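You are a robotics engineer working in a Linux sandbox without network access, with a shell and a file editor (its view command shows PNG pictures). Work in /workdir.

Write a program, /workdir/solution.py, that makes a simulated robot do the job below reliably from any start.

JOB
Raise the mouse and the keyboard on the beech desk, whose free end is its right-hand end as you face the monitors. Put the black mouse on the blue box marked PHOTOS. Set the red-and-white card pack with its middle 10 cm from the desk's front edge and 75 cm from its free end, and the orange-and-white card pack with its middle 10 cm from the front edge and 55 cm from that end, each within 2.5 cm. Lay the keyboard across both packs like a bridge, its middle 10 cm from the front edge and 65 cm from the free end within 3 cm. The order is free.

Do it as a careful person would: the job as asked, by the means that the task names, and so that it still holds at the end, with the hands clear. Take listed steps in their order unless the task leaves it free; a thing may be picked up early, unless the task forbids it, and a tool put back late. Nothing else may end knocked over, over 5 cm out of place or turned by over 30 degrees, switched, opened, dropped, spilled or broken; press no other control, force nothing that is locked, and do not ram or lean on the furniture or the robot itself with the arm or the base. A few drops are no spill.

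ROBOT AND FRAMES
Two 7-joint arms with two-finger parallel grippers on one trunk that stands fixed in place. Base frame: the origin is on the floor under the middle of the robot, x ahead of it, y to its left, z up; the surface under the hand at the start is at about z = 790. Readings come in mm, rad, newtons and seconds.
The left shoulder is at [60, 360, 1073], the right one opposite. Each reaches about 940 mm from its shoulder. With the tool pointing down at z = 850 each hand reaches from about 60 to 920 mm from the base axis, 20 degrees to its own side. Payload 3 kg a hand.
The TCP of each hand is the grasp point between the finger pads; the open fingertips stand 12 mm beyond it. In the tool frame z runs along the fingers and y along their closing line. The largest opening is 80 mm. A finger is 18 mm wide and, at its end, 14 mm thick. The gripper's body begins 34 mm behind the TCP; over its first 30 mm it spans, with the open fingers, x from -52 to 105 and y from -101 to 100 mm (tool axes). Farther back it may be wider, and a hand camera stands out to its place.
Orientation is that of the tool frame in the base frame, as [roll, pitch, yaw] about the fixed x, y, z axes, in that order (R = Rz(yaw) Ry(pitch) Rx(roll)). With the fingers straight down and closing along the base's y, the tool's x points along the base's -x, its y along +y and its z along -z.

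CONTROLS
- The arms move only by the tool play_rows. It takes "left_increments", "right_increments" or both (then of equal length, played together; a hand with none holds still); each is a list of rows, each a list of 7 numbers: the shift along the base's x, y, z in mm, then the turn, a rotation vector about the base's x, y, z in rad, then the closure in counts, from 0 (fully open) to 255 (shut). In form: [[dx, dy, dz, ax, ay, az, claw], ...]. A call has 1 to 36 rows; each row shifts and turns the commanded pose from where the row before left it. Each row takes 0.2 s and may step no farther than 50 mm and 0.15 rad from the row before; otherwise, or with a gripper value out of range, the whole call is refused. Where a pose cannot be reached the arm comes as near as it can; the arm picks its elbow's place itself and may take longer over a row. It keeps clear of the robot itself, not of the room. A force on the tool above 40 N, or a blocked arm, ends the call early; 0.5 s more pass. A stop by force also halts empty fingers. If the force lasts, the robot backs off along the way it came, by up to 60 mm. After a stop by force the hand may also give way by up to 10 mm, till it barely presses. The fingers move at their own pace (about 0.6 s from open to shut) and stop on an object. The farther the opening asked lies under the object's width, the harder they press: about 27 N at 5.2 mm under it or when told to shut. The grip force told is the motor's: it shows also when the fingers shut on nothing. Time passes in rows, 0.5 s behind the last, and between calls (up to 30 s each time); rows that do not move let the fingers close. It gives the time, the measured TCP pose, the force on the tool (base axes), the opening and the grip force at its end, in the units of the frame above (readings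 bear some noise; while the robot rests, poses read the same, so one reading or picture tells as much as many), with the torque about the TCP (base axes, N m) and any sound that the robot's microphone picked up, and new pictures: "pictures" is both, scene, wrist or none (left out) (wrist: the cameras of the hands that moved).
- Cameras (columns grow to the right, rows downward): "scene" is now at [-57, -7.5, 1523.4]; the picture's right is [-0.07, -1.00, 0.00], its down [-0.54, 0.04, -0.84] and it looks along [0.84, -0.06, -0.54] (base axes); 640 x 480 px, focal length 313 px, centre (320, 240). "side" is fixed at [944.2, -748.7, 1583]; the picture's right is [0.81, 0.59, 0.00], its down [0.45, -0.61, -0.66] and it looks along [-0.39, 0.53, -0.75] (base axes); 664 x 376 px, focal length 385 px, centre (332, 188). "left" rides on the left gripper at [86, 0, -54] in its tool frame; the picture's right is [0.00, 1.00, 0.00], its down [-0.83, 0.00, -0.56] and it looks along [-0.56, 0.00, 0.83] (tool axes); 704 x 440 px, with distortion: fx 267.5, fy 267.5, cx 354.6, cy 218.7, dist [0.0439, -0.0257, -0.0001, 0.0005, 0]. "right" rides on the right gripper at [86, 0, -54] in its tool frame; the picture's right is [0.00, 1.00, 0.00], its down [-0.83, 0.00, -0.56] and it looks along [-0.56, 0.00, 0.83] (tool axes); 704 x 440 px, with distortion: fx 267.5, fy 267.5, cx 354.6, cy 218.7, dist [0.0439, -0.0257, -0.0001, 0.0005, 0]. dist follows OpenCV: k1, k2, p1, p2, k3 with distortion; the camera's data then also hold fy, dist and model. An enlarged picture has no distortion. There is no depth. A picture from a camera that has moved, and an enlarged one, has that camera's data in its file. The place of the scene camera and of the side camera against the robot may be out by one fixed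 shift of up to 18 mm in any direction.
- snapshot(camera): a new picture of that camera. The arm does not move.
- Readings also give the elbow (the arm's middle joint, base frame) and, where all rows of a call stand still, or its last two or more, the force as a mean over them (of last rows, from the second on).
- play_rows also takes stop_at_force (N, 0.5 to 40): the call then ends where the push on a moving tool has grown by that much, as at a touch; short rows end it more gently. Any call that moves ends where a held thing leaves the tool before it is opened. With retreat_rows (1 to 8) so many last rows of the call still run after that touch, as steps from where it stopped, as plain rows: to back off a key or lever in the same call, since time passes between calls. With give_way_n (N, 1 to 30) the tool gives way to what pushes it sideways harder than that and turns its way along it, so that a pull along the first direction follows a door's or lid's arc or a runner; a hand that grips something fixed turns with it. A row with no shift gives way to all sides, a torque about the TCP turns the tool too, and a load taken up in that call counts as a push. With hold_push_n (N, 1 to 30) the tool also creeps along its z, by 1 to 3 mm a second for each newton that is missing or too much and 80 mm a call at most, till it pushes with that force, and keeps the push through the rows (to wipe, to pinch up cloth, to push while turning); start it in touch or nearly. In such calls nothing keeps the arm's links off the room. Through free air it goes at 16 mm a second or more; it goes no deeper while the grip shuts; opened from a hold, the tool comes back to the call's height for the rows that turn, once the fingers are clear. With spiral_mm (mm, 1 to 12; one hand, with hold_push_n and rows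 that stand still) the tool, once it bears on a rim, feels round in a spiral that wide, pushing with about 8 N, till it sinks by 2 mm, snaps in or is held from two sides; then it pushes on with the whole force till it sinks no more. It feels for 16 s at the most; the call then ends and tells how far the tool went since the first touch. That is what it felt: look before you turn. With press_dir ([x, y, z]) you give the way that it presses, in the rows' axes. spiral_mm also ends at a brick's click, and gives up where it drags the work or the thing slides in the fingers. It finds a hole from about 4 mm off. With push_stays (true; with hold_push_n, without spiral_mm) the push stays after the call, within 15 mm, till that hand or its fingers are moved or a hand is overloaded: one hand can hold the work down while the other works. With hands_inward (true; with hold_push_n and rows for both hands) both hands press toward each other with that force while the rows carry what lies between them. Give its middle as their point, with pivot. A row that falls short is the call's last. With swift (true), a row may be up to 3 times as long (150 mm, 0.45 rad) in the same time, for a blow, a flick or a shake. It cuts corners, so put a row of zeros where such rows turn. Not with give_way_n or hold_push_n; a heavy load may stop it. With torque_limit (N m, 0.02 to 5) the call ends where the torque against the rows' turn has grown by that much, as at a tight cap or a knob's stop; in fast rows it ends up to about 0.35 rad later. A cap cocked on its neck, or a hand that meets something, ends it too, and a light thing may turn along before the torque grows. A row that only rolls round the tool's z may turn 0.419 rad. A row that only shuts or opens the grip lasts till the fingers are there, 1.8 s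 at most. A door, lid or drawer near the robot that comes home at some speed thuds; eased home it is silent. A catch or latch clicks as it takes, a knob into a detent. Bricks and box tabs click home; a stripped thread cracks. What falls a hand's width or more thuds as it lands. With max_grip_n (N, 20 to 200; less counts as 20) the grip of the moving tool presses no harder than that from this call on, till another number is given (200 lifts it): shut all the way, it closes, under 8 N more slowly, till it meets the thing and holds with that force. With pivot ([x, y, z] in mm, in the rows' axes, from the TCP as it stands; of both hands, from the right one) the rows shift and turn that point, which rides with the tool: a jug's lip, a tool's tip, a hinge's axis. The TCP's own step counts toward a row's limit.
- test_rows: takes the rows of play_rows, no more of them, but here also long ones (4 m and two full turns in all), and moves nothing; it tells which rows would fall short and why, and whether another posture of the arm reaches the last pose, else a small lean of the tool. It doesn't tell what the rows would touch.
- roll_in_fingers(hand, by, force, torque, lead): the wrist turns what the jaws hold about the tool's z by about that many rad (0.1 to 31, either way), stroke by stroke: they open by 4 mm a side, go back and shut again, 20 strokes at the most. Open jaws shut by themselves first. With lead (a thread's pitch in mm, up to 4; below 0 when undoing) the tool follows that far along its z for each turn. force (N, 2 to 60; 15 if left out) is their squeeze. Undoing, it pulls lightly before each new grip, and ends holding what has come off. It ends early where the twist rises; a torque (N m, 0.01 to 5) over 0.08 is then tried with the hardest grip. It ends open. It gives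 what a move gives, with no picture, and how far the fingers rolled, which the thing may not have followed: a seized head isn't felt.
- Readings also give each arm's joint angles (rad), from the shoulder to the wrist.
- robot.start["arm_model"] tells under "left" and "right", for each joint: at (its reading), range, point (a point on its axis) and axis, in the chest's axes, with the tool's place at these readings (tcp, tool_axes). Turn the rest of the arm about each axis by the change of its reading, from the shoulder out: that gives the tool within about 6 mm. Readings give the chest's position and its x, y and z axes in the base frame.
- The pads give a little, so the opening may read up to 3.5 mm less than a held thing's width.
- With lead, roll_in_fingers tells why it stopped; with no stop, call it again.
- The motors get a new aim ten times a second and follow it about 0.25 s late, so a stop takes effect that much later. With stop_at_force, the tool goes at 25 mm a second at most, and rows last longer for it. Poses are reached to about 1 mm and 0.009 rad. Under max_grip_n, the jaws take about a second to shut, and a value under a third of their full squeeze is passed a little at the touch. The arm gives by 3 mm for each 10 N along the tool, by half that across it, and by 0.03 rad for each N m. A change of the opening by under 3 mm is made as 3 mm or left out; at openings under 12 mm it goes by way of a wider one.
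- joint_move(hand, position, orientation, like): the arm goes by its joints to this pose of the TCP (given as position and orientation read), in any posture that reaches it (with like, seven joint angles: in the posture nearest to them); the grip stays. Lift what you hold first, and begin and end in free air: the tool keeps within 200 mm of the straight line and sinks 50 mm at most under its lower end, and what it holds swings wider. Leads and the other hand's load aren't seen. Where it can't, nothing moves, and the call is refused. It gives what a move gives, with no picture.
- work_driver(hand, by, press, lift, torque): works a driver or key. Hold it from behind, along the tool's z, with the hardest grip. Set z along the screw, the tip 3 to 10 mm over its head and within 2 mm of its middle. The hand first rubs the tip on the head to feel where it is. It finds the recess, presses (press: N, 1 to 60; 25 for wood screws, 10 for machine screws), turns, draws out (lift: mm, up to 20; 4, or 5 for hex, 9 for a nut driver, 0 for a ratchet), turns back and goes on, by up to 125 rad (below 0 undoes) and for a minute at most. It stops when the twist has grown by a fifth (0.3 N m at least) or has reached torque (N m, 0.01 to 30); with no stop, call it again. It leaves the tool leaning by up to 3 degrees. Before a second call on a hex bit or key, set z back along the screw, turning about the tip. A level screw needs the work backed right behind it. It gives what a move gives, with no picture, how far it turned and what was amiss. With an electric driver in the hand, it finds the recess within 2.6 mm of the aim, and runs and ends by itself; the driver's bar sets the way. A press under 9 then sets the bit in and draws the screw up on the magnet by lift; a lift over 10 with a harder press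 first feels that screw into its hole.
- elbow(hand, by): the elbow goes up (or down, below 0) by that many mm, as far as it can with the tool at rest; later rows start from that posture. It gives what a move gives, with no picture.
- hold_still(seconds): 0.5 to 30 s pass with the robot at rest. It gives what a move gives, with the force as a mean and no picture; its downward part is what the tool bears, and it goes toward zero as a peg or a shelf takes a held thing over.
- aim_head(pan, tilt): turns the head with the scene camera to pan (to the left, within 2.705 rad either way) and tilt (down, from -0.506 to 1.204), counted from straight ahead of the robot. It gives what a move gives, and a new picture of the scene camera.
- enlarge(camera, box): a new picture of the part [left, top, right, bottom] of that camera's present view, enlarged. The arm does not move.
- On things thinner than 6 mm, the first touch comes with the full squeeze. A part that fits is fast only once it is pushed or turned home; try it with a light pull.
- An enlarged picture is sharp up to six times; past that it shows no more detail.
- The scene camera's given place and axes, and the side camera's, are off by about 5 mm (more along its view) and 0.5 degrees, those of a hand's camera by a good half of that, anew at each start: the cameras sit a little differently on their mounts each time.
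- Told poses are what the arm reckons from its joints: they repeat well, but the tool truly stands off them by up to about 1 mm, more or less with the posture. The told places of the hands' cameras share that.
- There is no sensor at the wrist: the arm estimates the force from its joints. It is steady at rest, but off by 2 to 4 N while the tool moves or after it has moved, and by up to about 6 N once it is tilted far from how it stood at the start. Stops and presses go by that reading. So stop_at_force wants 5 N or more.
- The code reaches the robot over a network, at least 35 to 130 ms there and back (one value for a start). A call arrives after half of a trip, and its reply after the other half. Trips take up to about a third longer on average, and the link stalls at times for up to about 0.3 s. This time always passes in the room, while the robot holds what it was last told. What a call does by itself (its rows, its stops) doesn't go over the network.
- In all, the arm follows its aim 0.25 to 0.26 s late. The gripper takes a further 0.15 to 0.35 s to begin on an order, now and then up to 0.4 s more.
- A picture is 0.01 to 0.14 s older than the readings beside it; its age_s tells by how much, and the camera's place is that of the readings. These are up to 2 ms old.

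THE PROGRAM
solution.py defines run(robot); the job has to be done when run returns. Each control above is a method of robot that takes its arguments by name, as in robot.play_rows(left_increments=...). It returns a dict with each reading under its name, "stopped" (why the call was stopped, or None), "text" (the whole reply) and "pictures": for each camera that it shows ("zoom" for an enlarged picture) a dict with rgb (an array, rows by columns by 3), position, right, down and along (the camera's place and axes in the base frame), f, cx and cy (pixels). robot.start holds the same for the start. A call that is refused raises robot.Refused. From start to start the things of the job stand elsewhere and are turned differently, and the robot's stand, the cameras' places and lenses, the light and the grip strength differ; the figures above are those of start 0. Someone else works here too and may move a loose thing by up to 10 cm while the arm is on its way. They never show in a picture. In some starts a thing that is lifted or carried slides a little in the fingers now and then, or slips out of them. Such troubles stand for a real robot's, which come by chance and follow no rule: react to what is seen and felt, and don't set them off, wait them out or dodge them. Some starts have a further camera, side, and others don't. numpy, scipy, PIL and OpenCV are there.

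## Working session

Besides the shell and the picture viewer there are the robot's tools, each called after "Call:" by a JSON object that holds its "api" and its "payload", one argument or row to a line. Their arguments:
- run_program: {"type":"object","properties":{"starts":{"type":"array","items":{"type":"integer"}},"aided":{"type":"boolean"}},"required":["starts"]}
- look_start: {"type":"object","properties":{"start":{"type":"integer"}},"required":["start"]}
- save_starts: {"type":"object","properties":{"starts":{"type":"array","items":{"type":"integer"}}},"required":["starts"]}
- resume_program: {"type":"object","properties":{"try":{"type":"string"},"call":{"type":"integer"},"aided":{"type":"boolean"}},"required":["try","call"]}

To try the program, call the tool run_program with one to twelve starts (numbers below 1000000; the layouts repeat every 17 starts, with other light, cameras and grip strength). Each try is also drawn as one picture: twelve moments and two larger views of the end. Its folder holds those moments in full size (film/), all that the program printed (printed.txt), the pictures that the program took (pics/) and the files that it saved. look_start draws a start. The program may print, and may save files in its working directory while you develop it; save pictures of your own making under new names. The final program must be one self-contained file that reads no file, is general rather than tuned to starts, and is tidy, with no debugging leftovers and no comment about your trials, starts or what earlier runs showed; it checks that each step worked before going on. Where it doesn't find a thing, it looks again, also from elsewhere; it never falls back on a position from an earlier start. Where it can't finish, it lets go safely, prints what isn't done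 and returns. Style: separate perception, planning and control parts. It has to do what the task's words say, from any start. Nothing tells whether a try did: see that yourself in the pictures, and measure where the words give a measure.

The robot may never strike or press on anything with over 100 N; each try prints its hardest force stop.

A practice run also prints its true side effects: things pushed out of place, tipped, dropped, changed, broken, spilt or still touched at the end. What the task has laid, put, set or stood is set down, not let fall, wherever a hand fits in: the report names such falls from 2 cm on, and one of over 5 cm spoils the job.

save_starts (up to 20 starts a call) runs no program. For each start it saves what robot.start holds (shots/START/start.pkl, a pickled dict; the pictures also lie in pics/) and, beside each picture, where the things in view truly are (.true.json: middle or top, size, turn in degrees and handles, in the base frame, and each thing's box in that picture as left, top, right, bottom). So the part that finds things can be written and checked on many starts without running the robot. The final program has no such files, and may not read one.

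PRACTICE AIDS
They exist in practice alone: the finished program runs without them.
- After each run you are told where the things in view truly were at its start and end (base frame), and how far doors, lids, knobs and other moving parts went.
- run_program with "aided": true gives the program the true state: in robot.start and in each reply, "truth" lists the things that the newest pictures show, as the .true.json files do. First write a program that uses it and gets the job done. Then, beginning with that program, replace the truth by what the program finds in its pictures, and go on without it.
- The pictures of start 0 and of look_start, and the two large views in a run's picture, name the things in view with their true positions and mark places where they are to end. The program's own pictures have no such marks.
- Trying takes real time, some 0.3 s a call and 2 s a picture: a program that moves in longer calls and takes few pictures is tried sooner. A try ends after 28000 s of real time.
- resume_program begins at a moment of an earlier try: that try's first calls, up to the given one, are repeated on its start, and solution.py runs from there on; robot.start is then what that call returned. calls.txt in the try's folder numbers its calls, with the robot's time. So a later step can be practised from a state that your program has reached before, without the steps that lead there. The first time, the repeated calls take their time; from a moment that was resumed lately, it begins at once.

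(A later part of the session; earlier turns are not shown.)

View /workdir/pics/m_scene0.png

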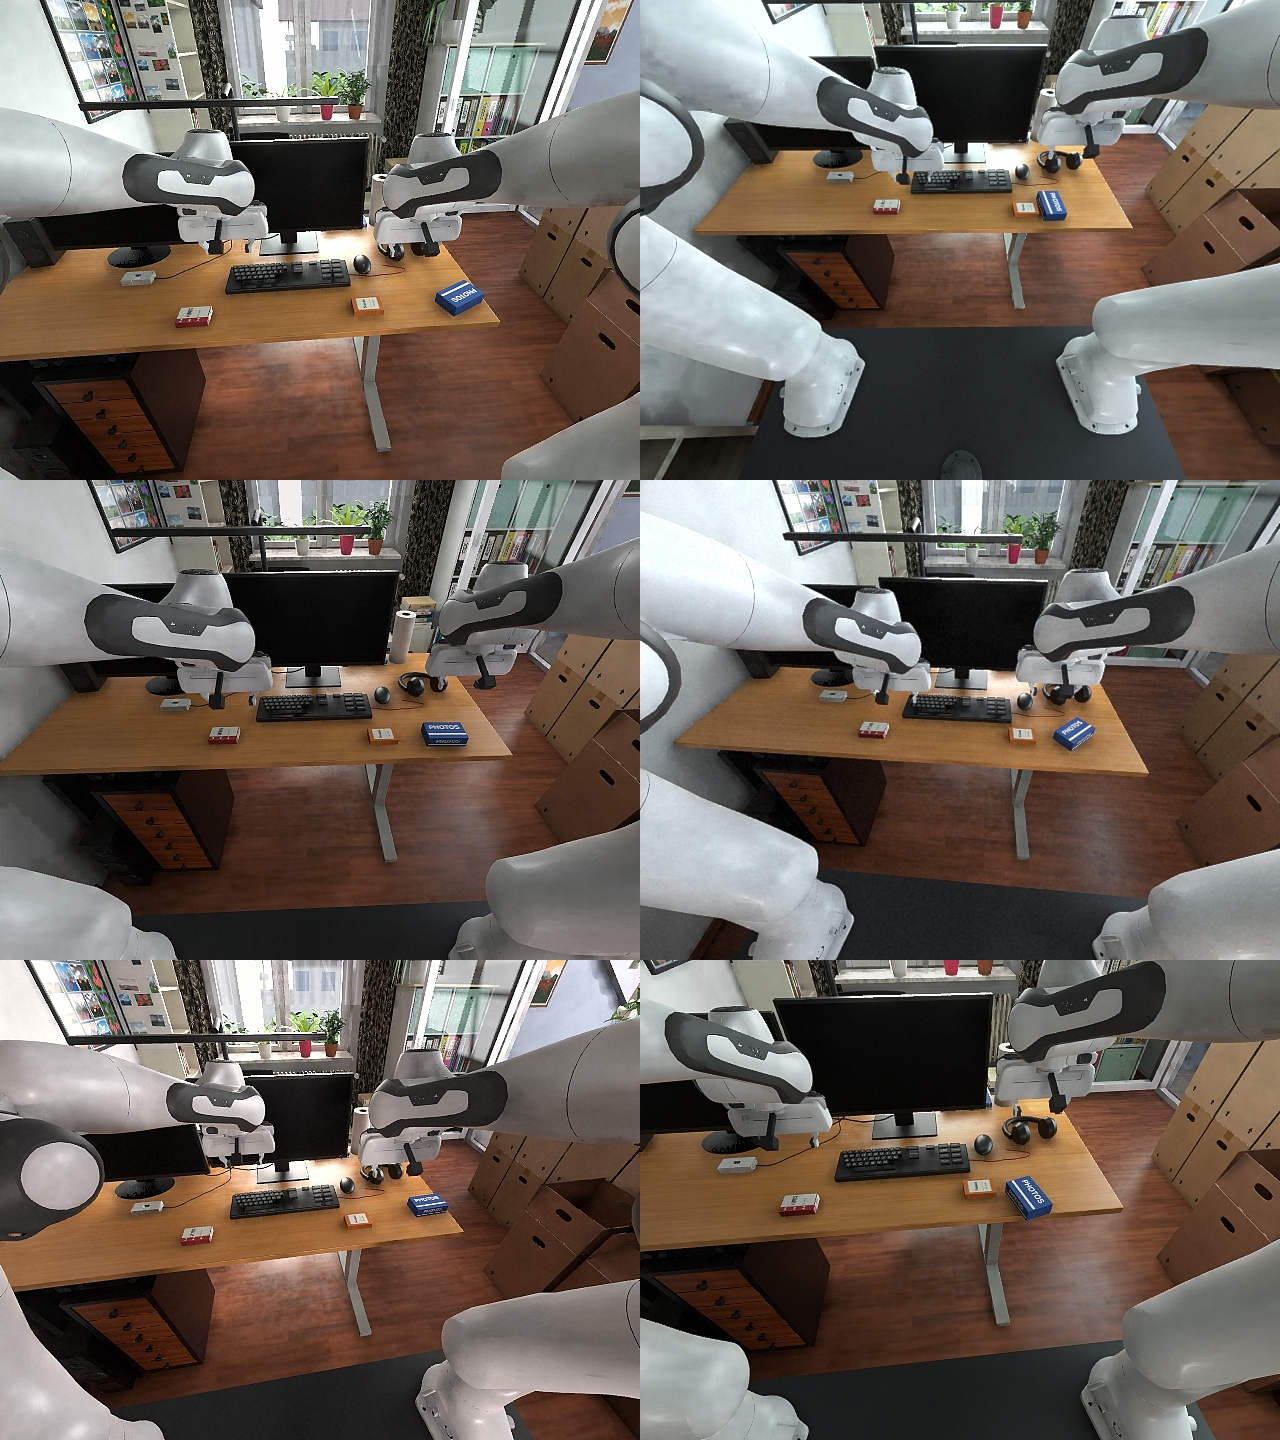

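```bash
cd /workdir; cat > solution.py <<'E'
def run(robot):
    robot.enlarge(camera="side", box=[380, 90, 620, 300])
    robot.enlarge(camera="side", box=[380, 200, 620, 376])
    robot.enlarge(camera="left", box=[100, 200, 460, 400])
    robot.enlarge(camera="right", box=[230, 220, 530, 400])
    robot.enlarge(camera="scene", box=[210, 220, 390, 310])
E
python3 - <<'E'
import cv2,numpy as np
ims=[cv2.imread(f'/workdir/shots/{s}/pics/000_side.png') for s in range(17)]
print([i.shape for i in ims])
ims=[cv2.resize(i,(664,376)) for i in ims]
cv2.imwrite('/workdir/pics/m_side.png',np.vstack([np.hstack(ims[i*2+1:i*2+3]) for i in range(3)]))
E
```

```text
[(376, 664, 3), (376, 664, 3), (376, 664, 3), (376, 664, 3), (376, 664, 3), (376, 664, 3), (376, 664, 3), (376, 664, 3), (376, 664, 3), (376, 664, 3), (376, 664, 3), (376, 664, 3), (376, 664, 3), (376, 664, 3), (376, 664, 3), (376, 664, 3), (376, 664, 3)]
```

Call:
{"api": "run_program", "payload": {
  "starts": [0]
}}

```text
start 0: the program ran to its end; ended at 0 s after 5 calls; force stops 0; side effects: none; picture: runs/002_start0/film.png
truly, at the start (base frame, mm): computer mouse middle [858.0, -234.0, 810.0], turned 87.0 degrees; photo box middle [653.0, -513.0, 810.0], turned 115.0 degrees; flash card pack middle [651.0, 331.0, 801.0], turned 0.0 degrees; beech desk top [910.0, 220.0, 790.0], turned -90.0 degrees; flash card pack middle [650.0, -210.0, 801.0], turned 0.0 degrees; keyboard middle [820.0, 40.0, 803.0], turned -90.0 degrees; keyboard space key middle [777.0, 130.0, 818.0], slid to -0.0 (shut 0.0, open 2.0); keyboard key c middle [803.0, 175.0, 818.0], slid to -0.0 (shut 0.0, open 2.0); keyboard key v middle [803.0, 156.0, 818.0], slid to -0.0 (shut 0.0, open 2.0); keyboard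 key x middle [803.0, 195.0, 818.0], slid to -0.0 (shut 0.0, open 2.0); keyboard key b middle [803.0, 136.0, 818.0], slid to -0.0 (shut 0.0, open 2.0); keyboard key y middle [803.0, 214.0, 817.0], slid to -0.0 (shut 0.0, open 2.0); keyboard key n middle [803.0, 117.0, 818.0], slid to -0.0 (shut 0.0, open 2.0); keyboard key m middle [803.0, 97.0, 818.0], slid to -0.0 (shut 0.0, open 2.0); keyboard key f middle [825.0, 163.0, 818.0], slid to -0.0 (shut 0.0, open 2.0); keyboard key d middle [825.0, 182.0, 818.0], slid to -0.0 (shut 0.0, open 2.0)
truly, at the end (base frame, mm): computer mouse middle [858.0, -234.0, 810.0], turned 87.0 degrees; photo box middle [653.0, -513.0, 810.0], turned 115.0 degrees; flash card pack middle [651.0, 331.0, 801.0], turned 0.0 degrees; beech desk top [910.0, 220.0, 790.0], turned -90.0 degrees; flash card pack middle [650.0, -210.0, 801.0], turned 0.0 degrees; keyboard middle [820.0, 40.0, 803.0], turned -90.0 degrees; keyboard space key middle [777.0, 130.0, 818.0], slid to -0.0 (shut 0.0, open 2.0); keyboard key c middle [803.0, 175.0, 818.0], slid to -0.0 (shut 0.0, open 2.0); keyboard key v middle [803.0, 156.0, 818.0], slid to -0.0 (shut 0.0, open 2.0); keyboard key x middle [803.0, 195.0, 818.0], slid to -0.0 (shut 0.0, open 2.0); keyboard key b middle [803.0, 136.0, 818.0], slid to -0.0 (shut 0.0, open 2.0); keyboard key y middle [803.0, 214.0, 817.0], slid to -0.0 (shut 0.0, open 2.0); keyboard key n middle [803.0, 117.0, 818.0], slid to -0.0 (shut 0.0, open 2.0); keyboard key m middle [803.0, 97.0, 818.0], slid to -0.0 (shut 0.0, open 2.0); keyboard key f middle [825.0, 163.0, 818.0], slid to -0.0 (shut 0.0, open 2.0); keyboard key d middle [825.0, 182.0, 818.0], slid to -0.0 (shut 0.0, open 2.0)
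truly, parts that move: keyboard space key slides from 0 (shut) to 2 (open) mm: -0 at the start, -0 to -0 on the way, -0 at the end; keyboard key c slides from 0 (shut) to 2 (open) mm: -0 at the start, -0 to -0 on the way, -0 at the end; keyboard key v slides from 0 (shut) to 2 (open) mm: -0 at the start, -0 to -0 on the way, -0 at the end; keyboard key x slides from 0 (shut) to 2 (open) mm: -0 at the start, -0 to -0 on the way, -0 at the end; keyboard key b slides from 0 (shut) to 2 (open) mm: -0 at the start, -0 to -0 on the way, -0 at the end; keyboard key y slides from 0 (shut) to 2 (open) mm: -0 at the start, -0 to -0 on the way, -0 at the end; keyboard key n slides from 0 (shut) to 2 (open) mm: -0 at the start, -0 to -0 on the way, -0 at the end; keyboard key m slides from 0 (shut) to 2 (open) mm: -0 at the start, -0 to -0 on the way, -0 at the end
```

```bash
cd /workdir; ls -R runs/002_start0; cat runs/002_start0/calls.txt; cat runs/002_start0/pics/001*.json; python3 -c "
import cv2,glob
for f in sorted(glob.glob('runs/002_start0/pics/*.png')): print(f,cv2.imread(f).shape)"
```

```text
runs/002_start0:
calls.txt
film
film.png
pics
printed.txt
solution.py

runs/002_start0/film:
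00_0s.png
01_0s.png
02_0s.png
03_0s.png
04_0s.png
05_0s.png
06_0s.png
07_0s.png
08_0s.png
09_0s.png
10_0s.png
11_0s.png

runs/002_start0/pics:
000_left.json
000_left.png
000_right.json
000_right.png
000_scene.json
000_scene.png
000_side.json
000_side.png
001_zoom.json
001_zoom.png
002_zoom.json
002_zoom.png
003_zoom.json
003_zoom.png
004_zoom.json
004_zoom.png
005_zoom.json
005_zoom.png
1 0.1 s enlarge
2 0.2 s enlarge
3 0.3 s enlarge
4 0.4 s enlarge
5 0.5 s enlarge
{"position": [944.2, -748.7, 1583.0], "right": [0.8051, 0.5932, 0.0], "down": [0.4474, -0.6072, -0.6566], "along": [-0.3895, 0.5286, -0.7542], "f": 689.8, "cx": 69.6, "cy": 175.5, "age_s": 0.082}runs/002_start0/pics/000_left.png (440, 704, 3)
runs/002_start0/pics/000_right.png (440, 704, 3)
runs/002_start0/pics/000_scene.png (480, 640, 3)
runs/002_start0/pics/000_side.png (376, 664, 3)
runs/002_start0/pics/001_zoom.png (376, 664, 3)
runs/002_start0/pics/002_zoom.png (376, 664, 3)
runs/002_start0/pics/003_zoom.png (442, 704, 3)
runs/002_start0/pics/004_zoom.png (442, 704, 3)
runs/002_start0/pics/005_zoom.png (480, 640, 3)
```

View /workdir/runs/002_start0/pics/001_zoom.png

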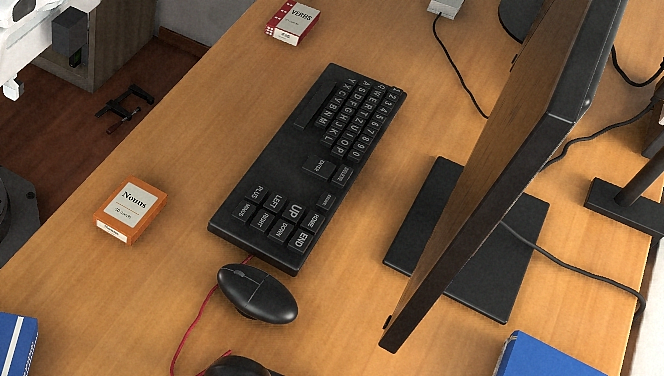

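View /workdir/runs/002_start0/pics/003_zoom.png

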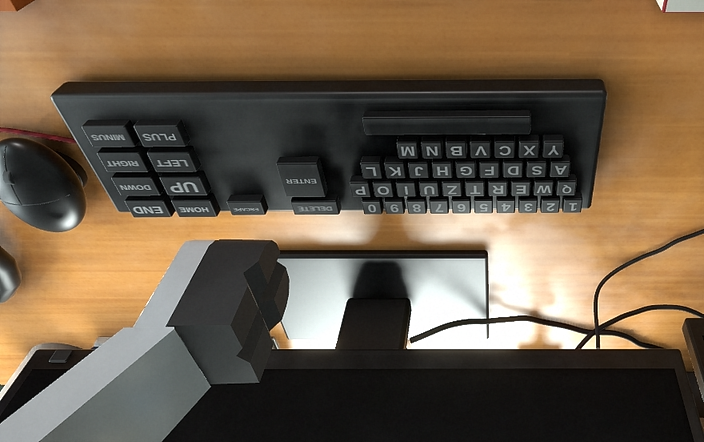

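View /workdir/runs/002_start0/pics/004_zoom.png

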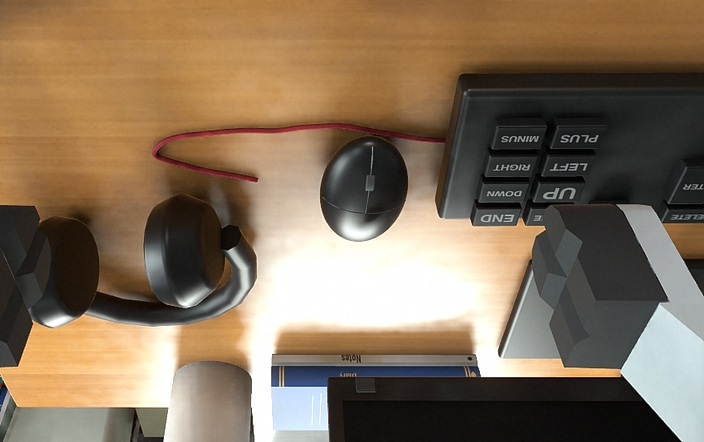

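View /workdir/runs/002_start0/pics/005_zoom.png

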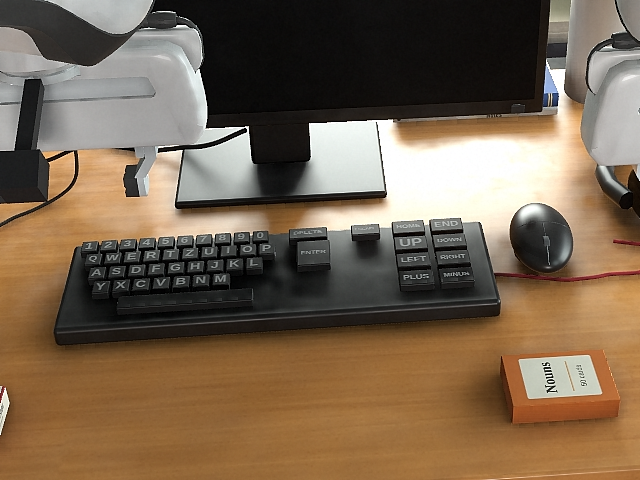

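View /workdir/runs/002_start0/film.png

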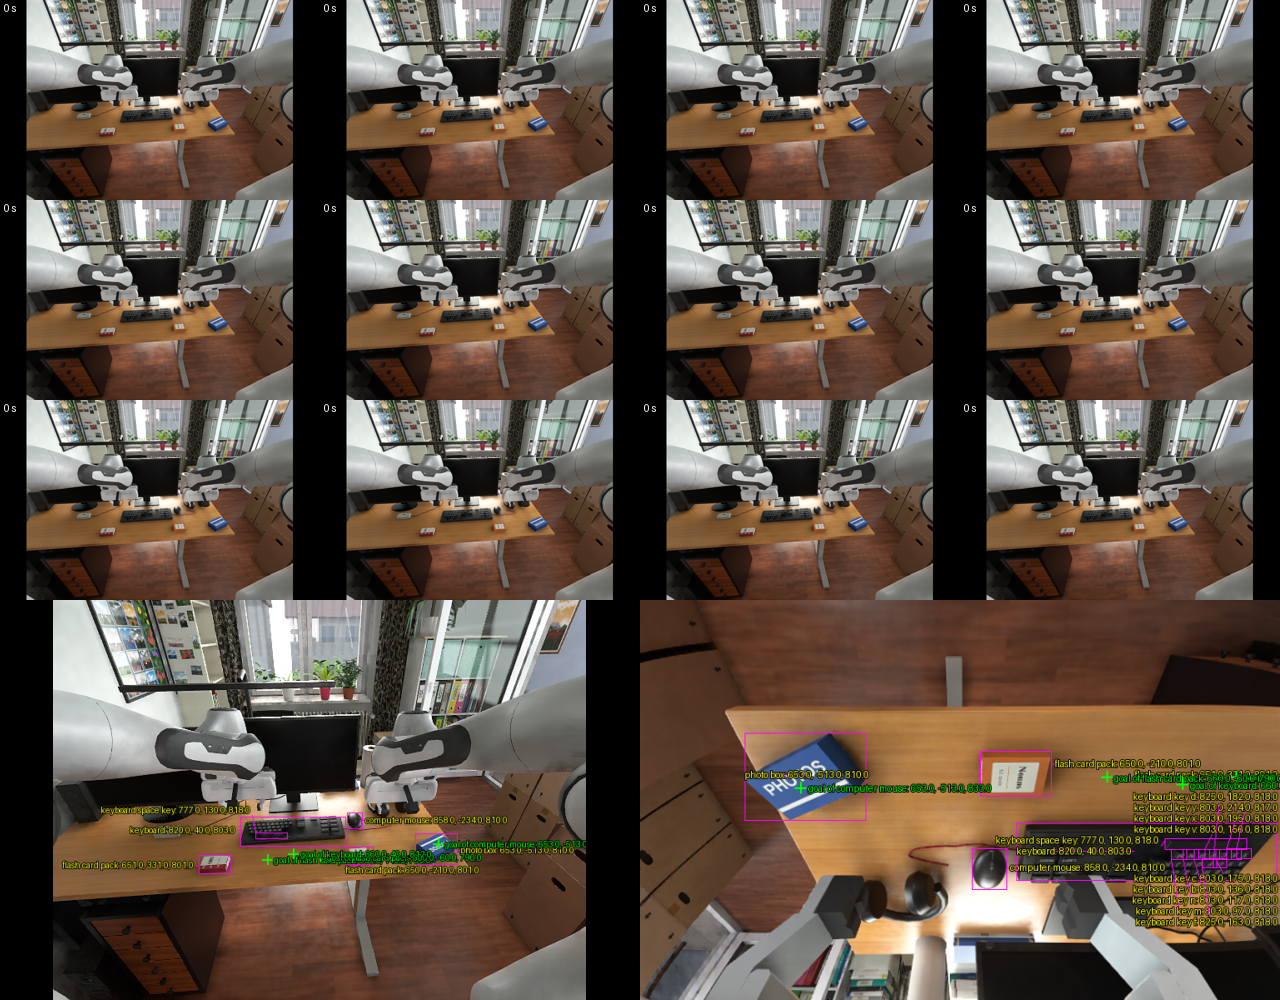

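```bash
cd /workdir; mkdir -p dev; cat > dev/util.py <<'E'
import json,pickle,glob,numpy as np,cv2
def load(s): return pickle.load(open(f'/workdir/shots/{s}/start.pkl','rb'))
def truth(s):
    T={}
    for f in glob.glob(f'/workdir/shots/{s}/pics/*.true.json'):
        for t in json.load(open(f))['things']:
            n=t['name']
            if n=='flash card pack': n='red' if t['centre'][1]>50 else 'orange'
            n={'computer mouse':'mouse','photo box':'box','beech desk':'desk'}.get(n,n)
            T[n]=t
    return T
def loadpic(path):
    p=json.load(open(path[:-4]+'.json'))
    p={k:(np.array(v) if isinstance(v,list) else v) for k,v in p.items()}
    p['rgb']=cv2.imread(path)[:,:,::-1].copy(); return p
def proj(p,X):
    X=np.asarray(X,float); d=X-p['position']
    z=d@p['along']; x=d@p['right']/z; y=d@p['down']/z
    if 'dist' in p:
        k1,k2,p1,p2,k3=p['dist']; r2=x*x+y*y; g=1+k1*r2+k2*r2**2+k3*r2**3
        x,y=x*g+2*p1*x*y+p2*(r2+2*x*x),y*g+p1*(r2+2*y*y)+2*p2*x*y
    return np.stack([p['f']*x+p['cx'],p.get('fy',p['f'])*y+p['cy']],-1)
def ray(p,uv):
    uv=np.asarray(uv,float).reshape(-1,1,2)
    K=np.array([[p['f'],0,p['cx']],[0,p.get('fy',p['f']),p['cy']],[0,0,1]])
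    n=cv2.undistortPoints(uv,K,np.array(p.get('dist',np.zeros(5)),float)).reshape(-1,2)
    return n[:,:1]*p['right']+n[:,1:]*p['down']+p['along']
def onz(p,uv,z):
    r=ray(p,uv); return p['position']+r*((z-p['position'][2])/r[:,2:])
def tri(obs):
    A=np.zeros((3,3));b=np.zeros(3)
    for p,uv in obs:
        r=ray(p,uv)[0]; r/=np.linalg.norm(r); M=np.eye(3)-np.outer(r,r); A+=M; b+=M@p['position']
    return np.linalg.solve(A,b)
def ortho(p,z,xr=(480,1120),yr=(-720,560),s=1.0):
    xs=np.arange(xr[1],xr[0],-s); ys=np.arange(yr[1],yr[0],-s)
    X,Y=np.meshgrid(xs,ys,indexing='ij'); P=np.stack([X,Y,np.full_like(X,z)],-1)
    uv=proj(p,P).astype(np.float32)
    d=P-p['position']; zz=d@p['along']; r2=((d@p['right'])**2+(d@p['down'])**2)/zz**2
    uv[(zz<0)|(r2>2.8)]=-10
    return cv2.remap(p['rgb'],uv[...,0],uv[...,1],cv2.INTER_LINEAR)
def save(n,rgb): cv2.imwrite('/workdir/pics/'+n,np.ascontiguousarray(rgb[:,:,::-1]))
E
cd dev; python3 - <<'E'
from util import *
s=load(0);P=s['pictures']
ims=[]
for c in ['right','side']:
    im=ortho(P[c],790).copy()
    for x in range(500,1120,100):
        cv2.line(im,(0,1120-x),(1280,1120-x),(0,255,255),1); cv2.putText(im,str(x),(0,1120-x),0,.5,(255,255,0))
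    for y in range(-700,560,100):
        cv2.line(im,(560-y,0),(560-y,640),(0,255,255),1); cv2.putText(im,str(y),(560-y,630),0,.5,(255,255,0))
    ims.append(im)
save('o.png',np.vstack(ims))
z1=loadpic('/workdir/runs/002_start0/pics/001_zoom.png');z4=loadpic('/workdir/runs/002_start0/pics/004_zoom.png');z5=loadpic('/workdir/runs/002_start0/pics/005_zoom.png')
print('monitor lower right corner',tri([(z1,(379,346)),(z4,(328,378)),(z5,(542,113))]))
print('monitor upper right corner',tri([(z1,(572,118)),(P['scene'],(367,140))]))
print('stand front right',tri([(z1,(383,262)),(z5,(386,192))]))
E
```

```text
monitor lower right corner [1007.21108342 -255.14091946  876.0928489 ]
monitor upper right corner [1022.91440872 -244.62837661 1230.54769057]
stand front right [974.25361453 -74.24039811 800.86559533]
```

View /workdir/pics/o.png

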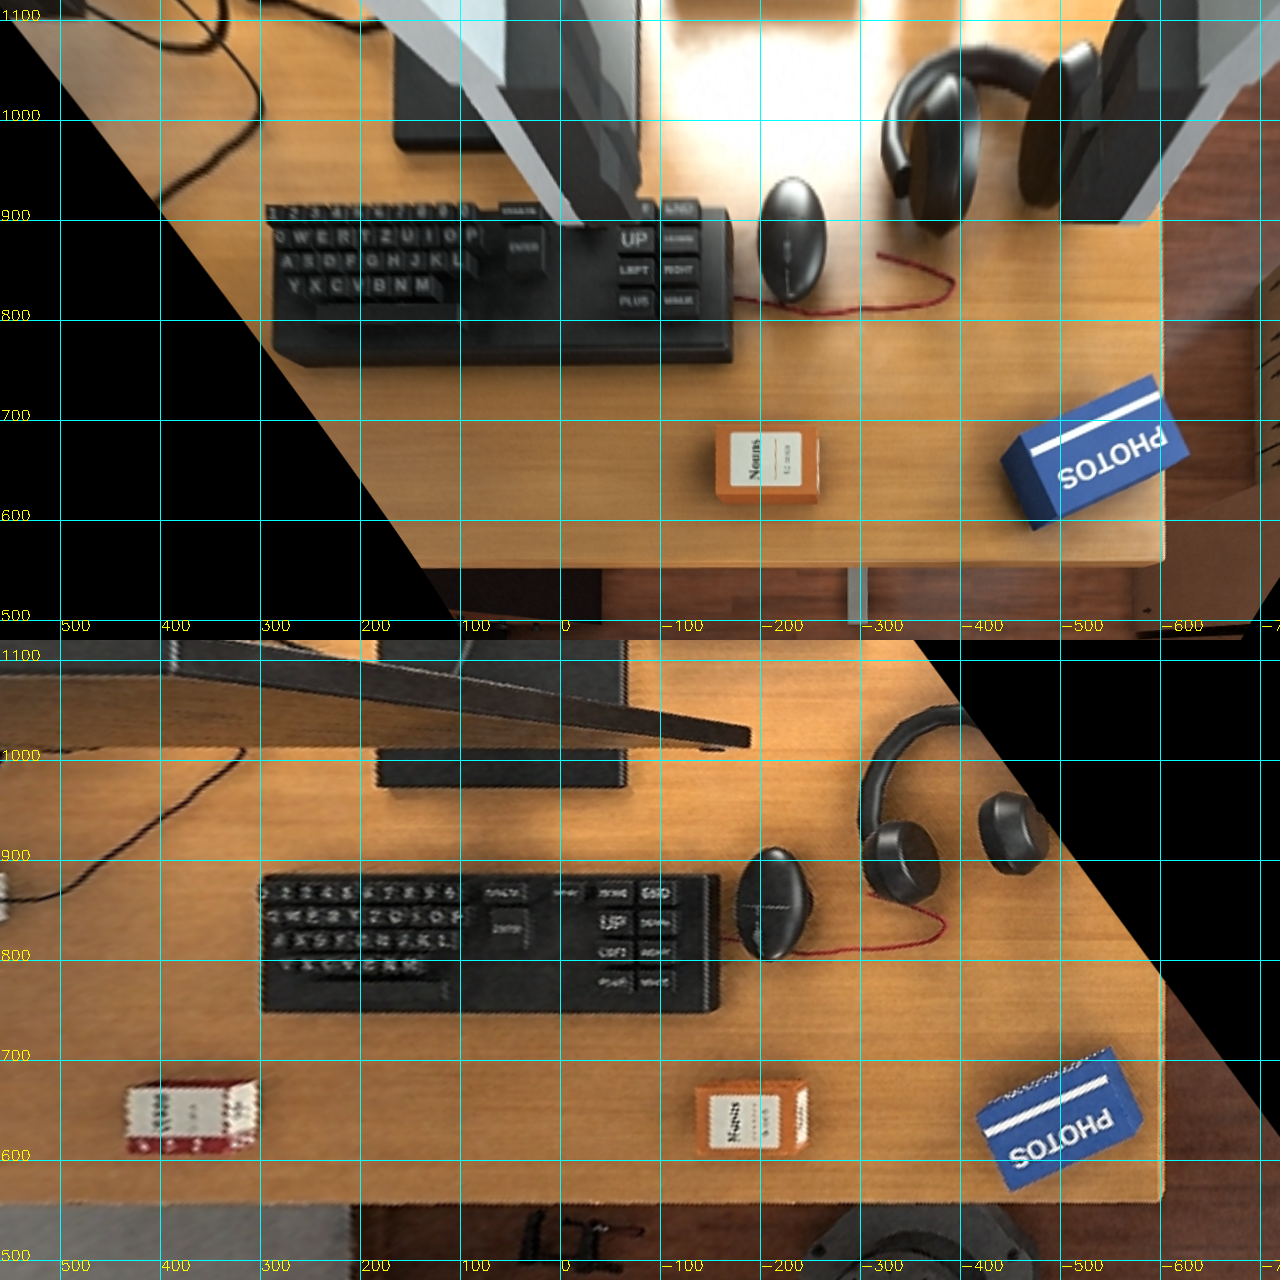

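```bash
cd /workdir; cat > dev/xlib.py <<'E'
import numpy as np, math
from scipy.spatial.transform import Rotation as Rot
DOWN=np.diag([-1.,1,-1])
def Rz(a): return Rot.from_euler('z',a,degrees=True).as_matrix()
def Ry(a): return Rot.from_euler('y',a,degrees=True).as_matrix()
def Rx(a): return Rot.from_euler('x',a,degrees=True).as_matrix()
class X:
    def __init__(s,robot):
        s.r=robot; s.st=robot.start; s.claw={'left':0,'right':0}
    def pose(s,h):
        return np.array(s.st[h+'_position'],float),Rot.from_euler('xyz',s.st[h+'_orientation']).as_matrix()
    def rows(s,h,p,R,n):
        p0,R0=s.pose(h)
        d=(np.array(p,float)-p0); w=Rot.from_matrix(R@R0.T).as_rotvec()
        return [list(map(float,d/n))+list(map(float,w/n))+[s.claw[h]] for _ in range(n)]
    def need(s,h,p,R,step):
        p0,R0=s.pose(h)
        return max(1,math.ceil(np.linalg.norm(np.array(p)-p0)/step),math.ceil(Rot.from_matrix(R@R0.T).magnitude()/0.12))
    def go(s,step=30,tag='',**kw):
        T={h:kw.pop(h) for h in('left','right') if h in kw}
        n=min(36,max(s.need(h,*T[h],step) for h in T))
        s.st=s.r.play_rows(**{h+'_increments':s.rows(h,*T[h],n) for h in T},**kw)
        for h in T:
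            p,R=s.pose(h)
            print(tag,h,'t',s.st['time_s'],'aim',np.round(T[h][0],1),'err',np.round(p-T[h][0],1),np.round(np.degrees(Rot.from_matrix(R@T[h][1].T).as_rotvec()),2),'F',s.st[h+'_wrist_force'],'w',s.st[h+'_gripper_width'],s.st['stopped'])
        return s.st
    def grip(s,hs,c,**kw):
        for h in hs: s.claw[h]=c
        s.st=s.r.play_rows(**{h+'_increments':[[0,0,0,0,0,0,c]] for h in hs},**kw)
        for h in hs: print('grip',h,'t',s.st['time_s'],s.st[h+'_gripper_width'],s.st[h+'_gripper_force'],s.st[h+'_wrist_force'],s.st[h+'_position'],s.st['stopped'])
        return s.st
E
cat > dev/e1.py <<'E'
def run(robot):
    x=X(robot)
    r=robot.test_rows(right_increments=x.rows('right',[880,-235,810],DOWN,3)); print(r)
    r=robot.test_rows(right_increments=x.rows('right',[920,-235,810],DOWN,3)); print(r)
    x.go(right=([700,-330,980],DOWN),pictures='wrist'); print(x.st['text'])
    x.go(right=([800,-234,930],DOWN),pictures='wrist')
    x.go(right=([820,-330,960],DOWN),pictures='wrist')
    x.go(right=([680,-234,860],Ry(-25)@DOWN),pictures='wrist')
    x.go(right=([680,-340,870],Ry(-25)@DOWN),pictures='wrist')
    x.go(right=([620,-150,1000],DOWN),left=([560,250,1000],Rz(-90)@Ry(-50)@DOWN),pictures='both')
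    robot.enlarge(camera='left',box=[200,50,510,300])
    x.go(right=([620,-150,1000],Rz(90)@DOWN),pictures='both')
    robot.enlarge(camera='left',box=[200,50,510,300])
    x.go(right=([620,-150,1000],Rz(0)@DOWN))
    x.go(right=([620,-150,1000],Rz(-90)@DOWN),pictures='both')
    robot.enlarge(camera='left',box=[200,50,510,300])
E
cat dev/xlib.py dev/e1.py > solution.py
```

```text
(no output)
```

Call:
{"api": "run_program", "payload": {
  "starts": [0]
}}

```text
start 0: the program ran to its end; ended at 23 s after 14 calls; force stops 0; side effects: none; picture: runs/003_start0/film.png
truly, at the start (base frame, mm): computer mouse middle [858.0, -234.0, 810.0], turned 87.0 degrees; photo box middle [653.0, -513.0, 810.0], turned 115.0 degrees; flash card pack middle [651.0, 331.0, 801.0], turned 0.0 degrees; beech desk top [910.0, 220.0, 790.0], turned -90.0 degrees; flash card pack middle [650.0, -210.0, 801.0], turned 0.0 degrees; keyboard middle [820.0, 40.0, 803.0], turned -90.0 degrees; keyboard space key middle [777.0, 130.0, 818.0], slid to -0.0 (shut 0.0, open 2.0); keyboard key c middle [803.0, 175.0, 818.0], slid to -0.0 (shut 0.0, open 2.0); keyboard key v middle [803.0, 156.0, 818.0], slid to -0.0 (shut 0.0, open 2.0); keyboard key x middle [803.0, 195.0, 818.0], slid to -0.0 (shut 0.0, open 2.0); keyboard key b middle [803.0, 136.0, 818.0], slid to -0.0 (shut 0.0, open 2.0); keyboard key y middle [803.0, 214.0, 817.0], slid to -0.0 (shut 0.0, open 2.0); keyboard key n middle [803.0, 117.0, 818.0], slid to -0.0 (shut 0.0, open 2.0); keyboard key m middle [803.0, 97.0, 818.0], slid to -0.0 (shut 0.0, open 2.0); keyboard key f middle [825.0, 163.0, 818.0], slid to -0.0 (shut 0.0, open 2.0); keyboard key d middle [825.0, 182.0, 818.0], slid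 to -0.0 (shut 0.0, open 2.0)
truly, at the end (base frame, mm): computer mouse middle [858.0, -234.0, 810.0], turned 87.0 degrees; photo box middle [653.0, -513.0, 810.0], turned 115.0 degrees; flash card pack middle [651.0, 331.0, 801.0], turned 0.0 degrees; beech desk top [910.0, 220.0, 790.0], turned -90.0 degrees; flash card pack middle [650.0, -210.0, 801.0], turned 0.0 degrees; keyboard middle [820.0, 40.0, 803.0], turned -90.0 degrees; keyboard minus key middle [786.0, -135.0, 820.0], slid to -0.0 (shut 0.0, open 2.0); keyboard plus key middle [786.0, -95.0, 820.0], slid to -0.0 (shut 0.0, open 2.0); keyboard right key middle [814.0, -135.0, 820.0], slid to -0.0 (shut 0.0, open 2.0); keyboard left key middle [814.0, -95.0, 820.0], slid to -0.0 (shut 0.0, open 2.0); keyboard down key middle [842.0, -135.0, 820.0], slid to -0.0 (shut 0.0, open 2.0); keyboard up key middle [842.0, -95.0, 820.0], slid to -0.0 (shut 0.0, open 2.0); keyboard key y middle [803.0, 214.0, 817.0], slid to -0.0 (shut 0.0, open 2.0); keyboard end key middle [870.0, -135.0, 820.0], slid to -0.0 (shut 0.0, open 2.0); keyboard space key middle [777.0, 130.0, 818.0], slid to -0.0 (shut 0.0, open 2.0); keyboard key x middle [803.0, 195.0, 818.0], slid to -0.0 (shut 0.0, open 2.0)
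truly, parts that move: keyboard space key slides from 0 (shut) to 2 (open) mm: -0 at the start, -0 to -0 on the way, -0 at the end; keyboard key c slides from 0 (shut) to 2 (open) mm: -0 at the start, -0 to -0 on the way, -0 at the end; keyboard key v slides from 0 (shut) to 2 (open) mm: -0 at the start, -0 to -0 on the way, -0 at the end; keyboard key x slides from 0 (shut) to 2 (open) mm: -0 at the start, -0 to -0 on the way, -0 at the end; keyboard key b slides from 0 (shut) to 2 (open) mm: -0 at the start, -0 to -0 on the way, -0 at the end; keyboard key y slides from 0 (shut) to 2 (open) mm: -0 at the start, -0 to -0 on the way, -0 at the end; keyboard key n slides from 0 (shut) to 2 (open) mm: -0 at the start, -0 to -0 on the way, -0 at the end; keyboard key m slides from 0 (shut) to 2 (open) mm: -0 at the start, -0 to -0 on the way, -0 at the end
 -0.524, 0.0] rad about the base axes)', 'right hand would fall short': 'row 3 (row 3: the arm is stretched; short by 30.0 mm and 0.0 rad; no clear posture reaches the last pose from here; it does with the tool turned by [0.0, -0.524, 0.0] rad about the base axes)', 'pictures': {}}
{'stopped': None, 'text': 'right hand would fall short: row 3 (row 3: the arm is stretched; short by 76.0 mm and 0.0 rad; no clear posture reaches the last pose from here)', 'right hand would fall short': 'row 3 (row 3: the arm is stretched; short by 76.0 mm and 0.0 rad; no clear posture reaches the last pose from here)', 'pictures': {}}
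 right t 2.0 aim [ 700 -330  980] err [0.5 0.2 0.7] [-0.03  0.11  0.09] F [0.4, 1.2, 1.7] w 80.0 None
time_s: 2.0
left_position: [592.3, 168.9, 1084.9]
left_orientation: [3.141, 0.0, 3.142]
left_wrist_force: [0.4, 2.5, -0.8]
left_torque: [-0.16, 0.07, -0.12]
left_gripper_width: 80.0
left_gripper_force: 0.0
left_joint angles: [0.23, 0.045, 0.117, 1.977, -0.007, 1.121, 0.349]
left_elbow: [151.0, 329.0, 1385.0]
right_position: [700.5, -329.8, 980.7]
right_orientation: [-3.141, -0.002, -3.14]
right_wrist_force: [0.4, 1.2, 1.7]
right_torque: [-0.27, -0.03, -0.23]
right_gripper_width: 80.0
right_gripper_force: 0.1
right_joint angles: [0.038, 0.368, 0.009, 1.806, -0.003, 0.969, 0.047]
right_elbow: [251.0, -352.1, 1338.1]
right joints allow a turn about the tool's z of: [2.094, -3.84]
chest position: [-0.1, 0.1, 1072.9]
chest axes: [[1.0, 0.0, 0.0002], [0.0, 1.0, -0.0001], [-0.0002, 0.0001, 1.0]]
head pan, tilt: [-0.07, 0.574]
 right t 3.6 aim [ 800 -234  930] err [-1.2  0.1 -0.5] [-0.09  0.11  0.03] F [0.1, 0.7, 0.6] w 80.0 None
 right t 5.0 aim [ 820 -330  960] err [ 0.5  0.4 -0.5] [0.09 0.11 0.09] F [0.2, 1.5, 1.4] w 80.0 None
 right t 7.0 aim [ 680 -234  860] err [-1.   0.1  0.6] [ 0.34 -0.38 -0.33] F [0.8, 2.0, 0.1] w 80.0 None
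 right t 8.3 aim [ 680 -340  870] err [ 0.5  0.4 -0.5] [-0.08  0.02  0.28] F [1.7, 2.3, 1.2] w 80.0 None
 left t 12.7 aim [ 560  250 1000] err [-0.3 -0.6  0.4] [-0.31 -0.06 -0.09] F [-0.1, 1.0, -1.3] w 80.0 None
 right t 12.7 aim [ 620 -150 1000] err [ 0.  -1.3  0.6] [-0.44 -0.11 -0.26] F [-0.1, 0.7, 0.6] w 80.0 None
 right t 16.2 aim [ 620 -150 1000] err [ 0.7 -0.2  0.4] [-0.17  0.09 -0.01] F [0.3, 0.2, 0.2] w 80.0 None
 right t 19.7 aim [ 620 -150 1000] err [-1.1  0.1  0.3] [0.09 0.17 0.09] F [-0.2, 0.9, 0.6] w 80.0 None
 right t 23.1 aim [ 620 -150 1000] err [1.1 0.3 0.1] [ 0.11 -0.09  0.01] F [0.5, 1.2, 0.7] w 80.0 None
```

```bash
cd /workdir; ls runs/003_start0/pics/*.png | xargs -n1 basename | tr '\n' ' '; cat > dev/mont.py <<'E'
import sys,cv2,numpy as np
out,cols,scale=sys.argv[1],int(sys.argv[2]),float(sys.argv[3])
ims=[]
for f in sys.argv[4:]:
    im=cv2.imread(f); im=cv2.resize(im,None,fx=scale,fy=scale,interpolation=cv2.INTER_AREA)
    cv2.putText(im,f.split('/')[-1][:-4],(3,14),0,.5,(0,255,255)); ims.append(im)
H=max(i.shape[0] for i in ims);W=max(i.shape[1] for i in ims)
rows=(len(ims)+cols-1)//cols
M=np.zeros((H*rows,W*cols,3),np.uint8)
for k,i in enumerate(ims): M[k//cols*H:k//cols*H+i.shape[0],k%cols*W:k%cols*W+i.shape[1]]=i
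cv2.imwrite('/workdir/pics/'+out,M)
E
cd runs/003_start0/pics; python3 /workdir/dev/mont.py a.png 2 1 00[3-7]_right.png 009_zoom.png 011_zoom.png 014_zoom.png
```

```text
000_left.png 000_right.png 000_scene.png 000_side.png 003_right.png 004_right.png 005_right.png 006_right.png 008_right.png 009_left.png 009_right.png 009_scene.png 010_zoom.png 011_right.png 011_scene.png 012_zoom.png 014_right.png 014_scene.png 015_zoom.png [ WARN:0@0.065] global loadsave.cpp:275 findDecoder imread_('009_zoom.png'): can't open/read file: check file path/integrity
Traceback (most recent call last):
  File "/workdir/dev/mont.py", line 5, in <module>
    im=cv2.imread(f); im=cv2.resize(im,None,fx=scale,fy=scale,interpolation=cv2.INTER_AREA)
                         ~~~~~~~~~~^^^^^^^^^^^^^^^^^^^^^^^^^^^^^^^^^^^^^^^^^^^^^^^^^^^^^^^^
cv2.error: OpenCV(4.12.0) /io/opencv/modules/imgproc/src/resize.cpp:4208: error: (-215:Assertion failed) !ssize.empty() in function 'resize'
```

```bash
cd /workdir/runs/003_start0/pics; python3 /workdir/dev/mont.py a.png 2 0.9 00[3-8]_right.png 010_zoom.png 012_zoom.png 015_zoom.png
```

```text
(no output)
```

View /workdir/pics/a.png

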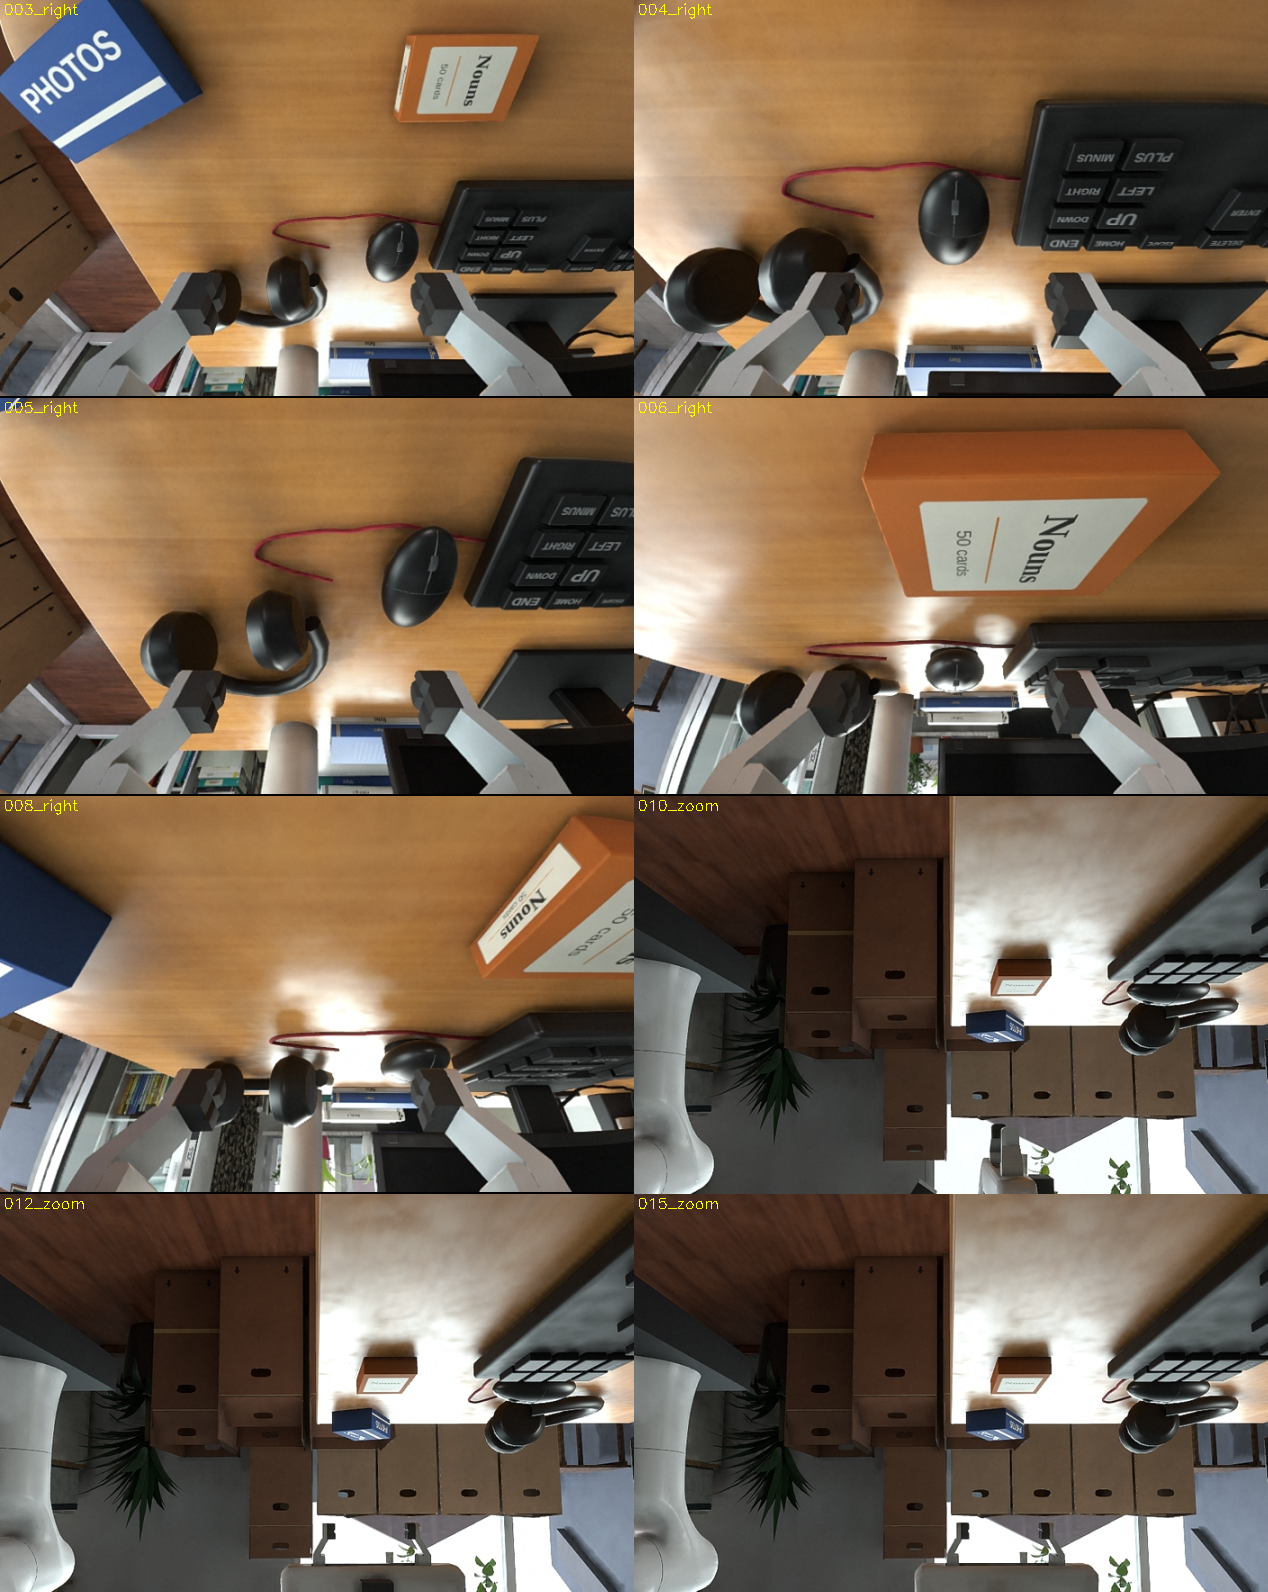

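```bash
cd /workdir; cat > dev/e2.py <<'E'
def run(robot):
    x=X(robot)
    x.go(right=([620,-150,980],DOWN),left=([620,130,1060],Rz(-90)@Ry(-56)@DOWN))
    robot.enlarge(camera='left',box=[175,130,535,355]); print(x.pose('right'))
    x.go(right=([620,-150,980],Rz(90)@DOWN))
    robot.enlarge(camera='left',box=[175,130,535,355]); print(x.pose('right'))
    x.go(right=([620,-150,980],Rz(0)@DOWN))
    x.go(right=([620,-150,980],Rz(-90)@DOWN))
    robot.enlarge(camera='left',box=[175,130,535,355]); print(x.pose('right'))
    x.grip(['right'],255)
    robot.enlarge(camera='left',box=[175,130,535,355]); print(x.pose('right'))
    robot.snapshot(camera='right')
E
cat dev/xlib.py dev/e2.py > solution.py
```

```text
(no output)
```

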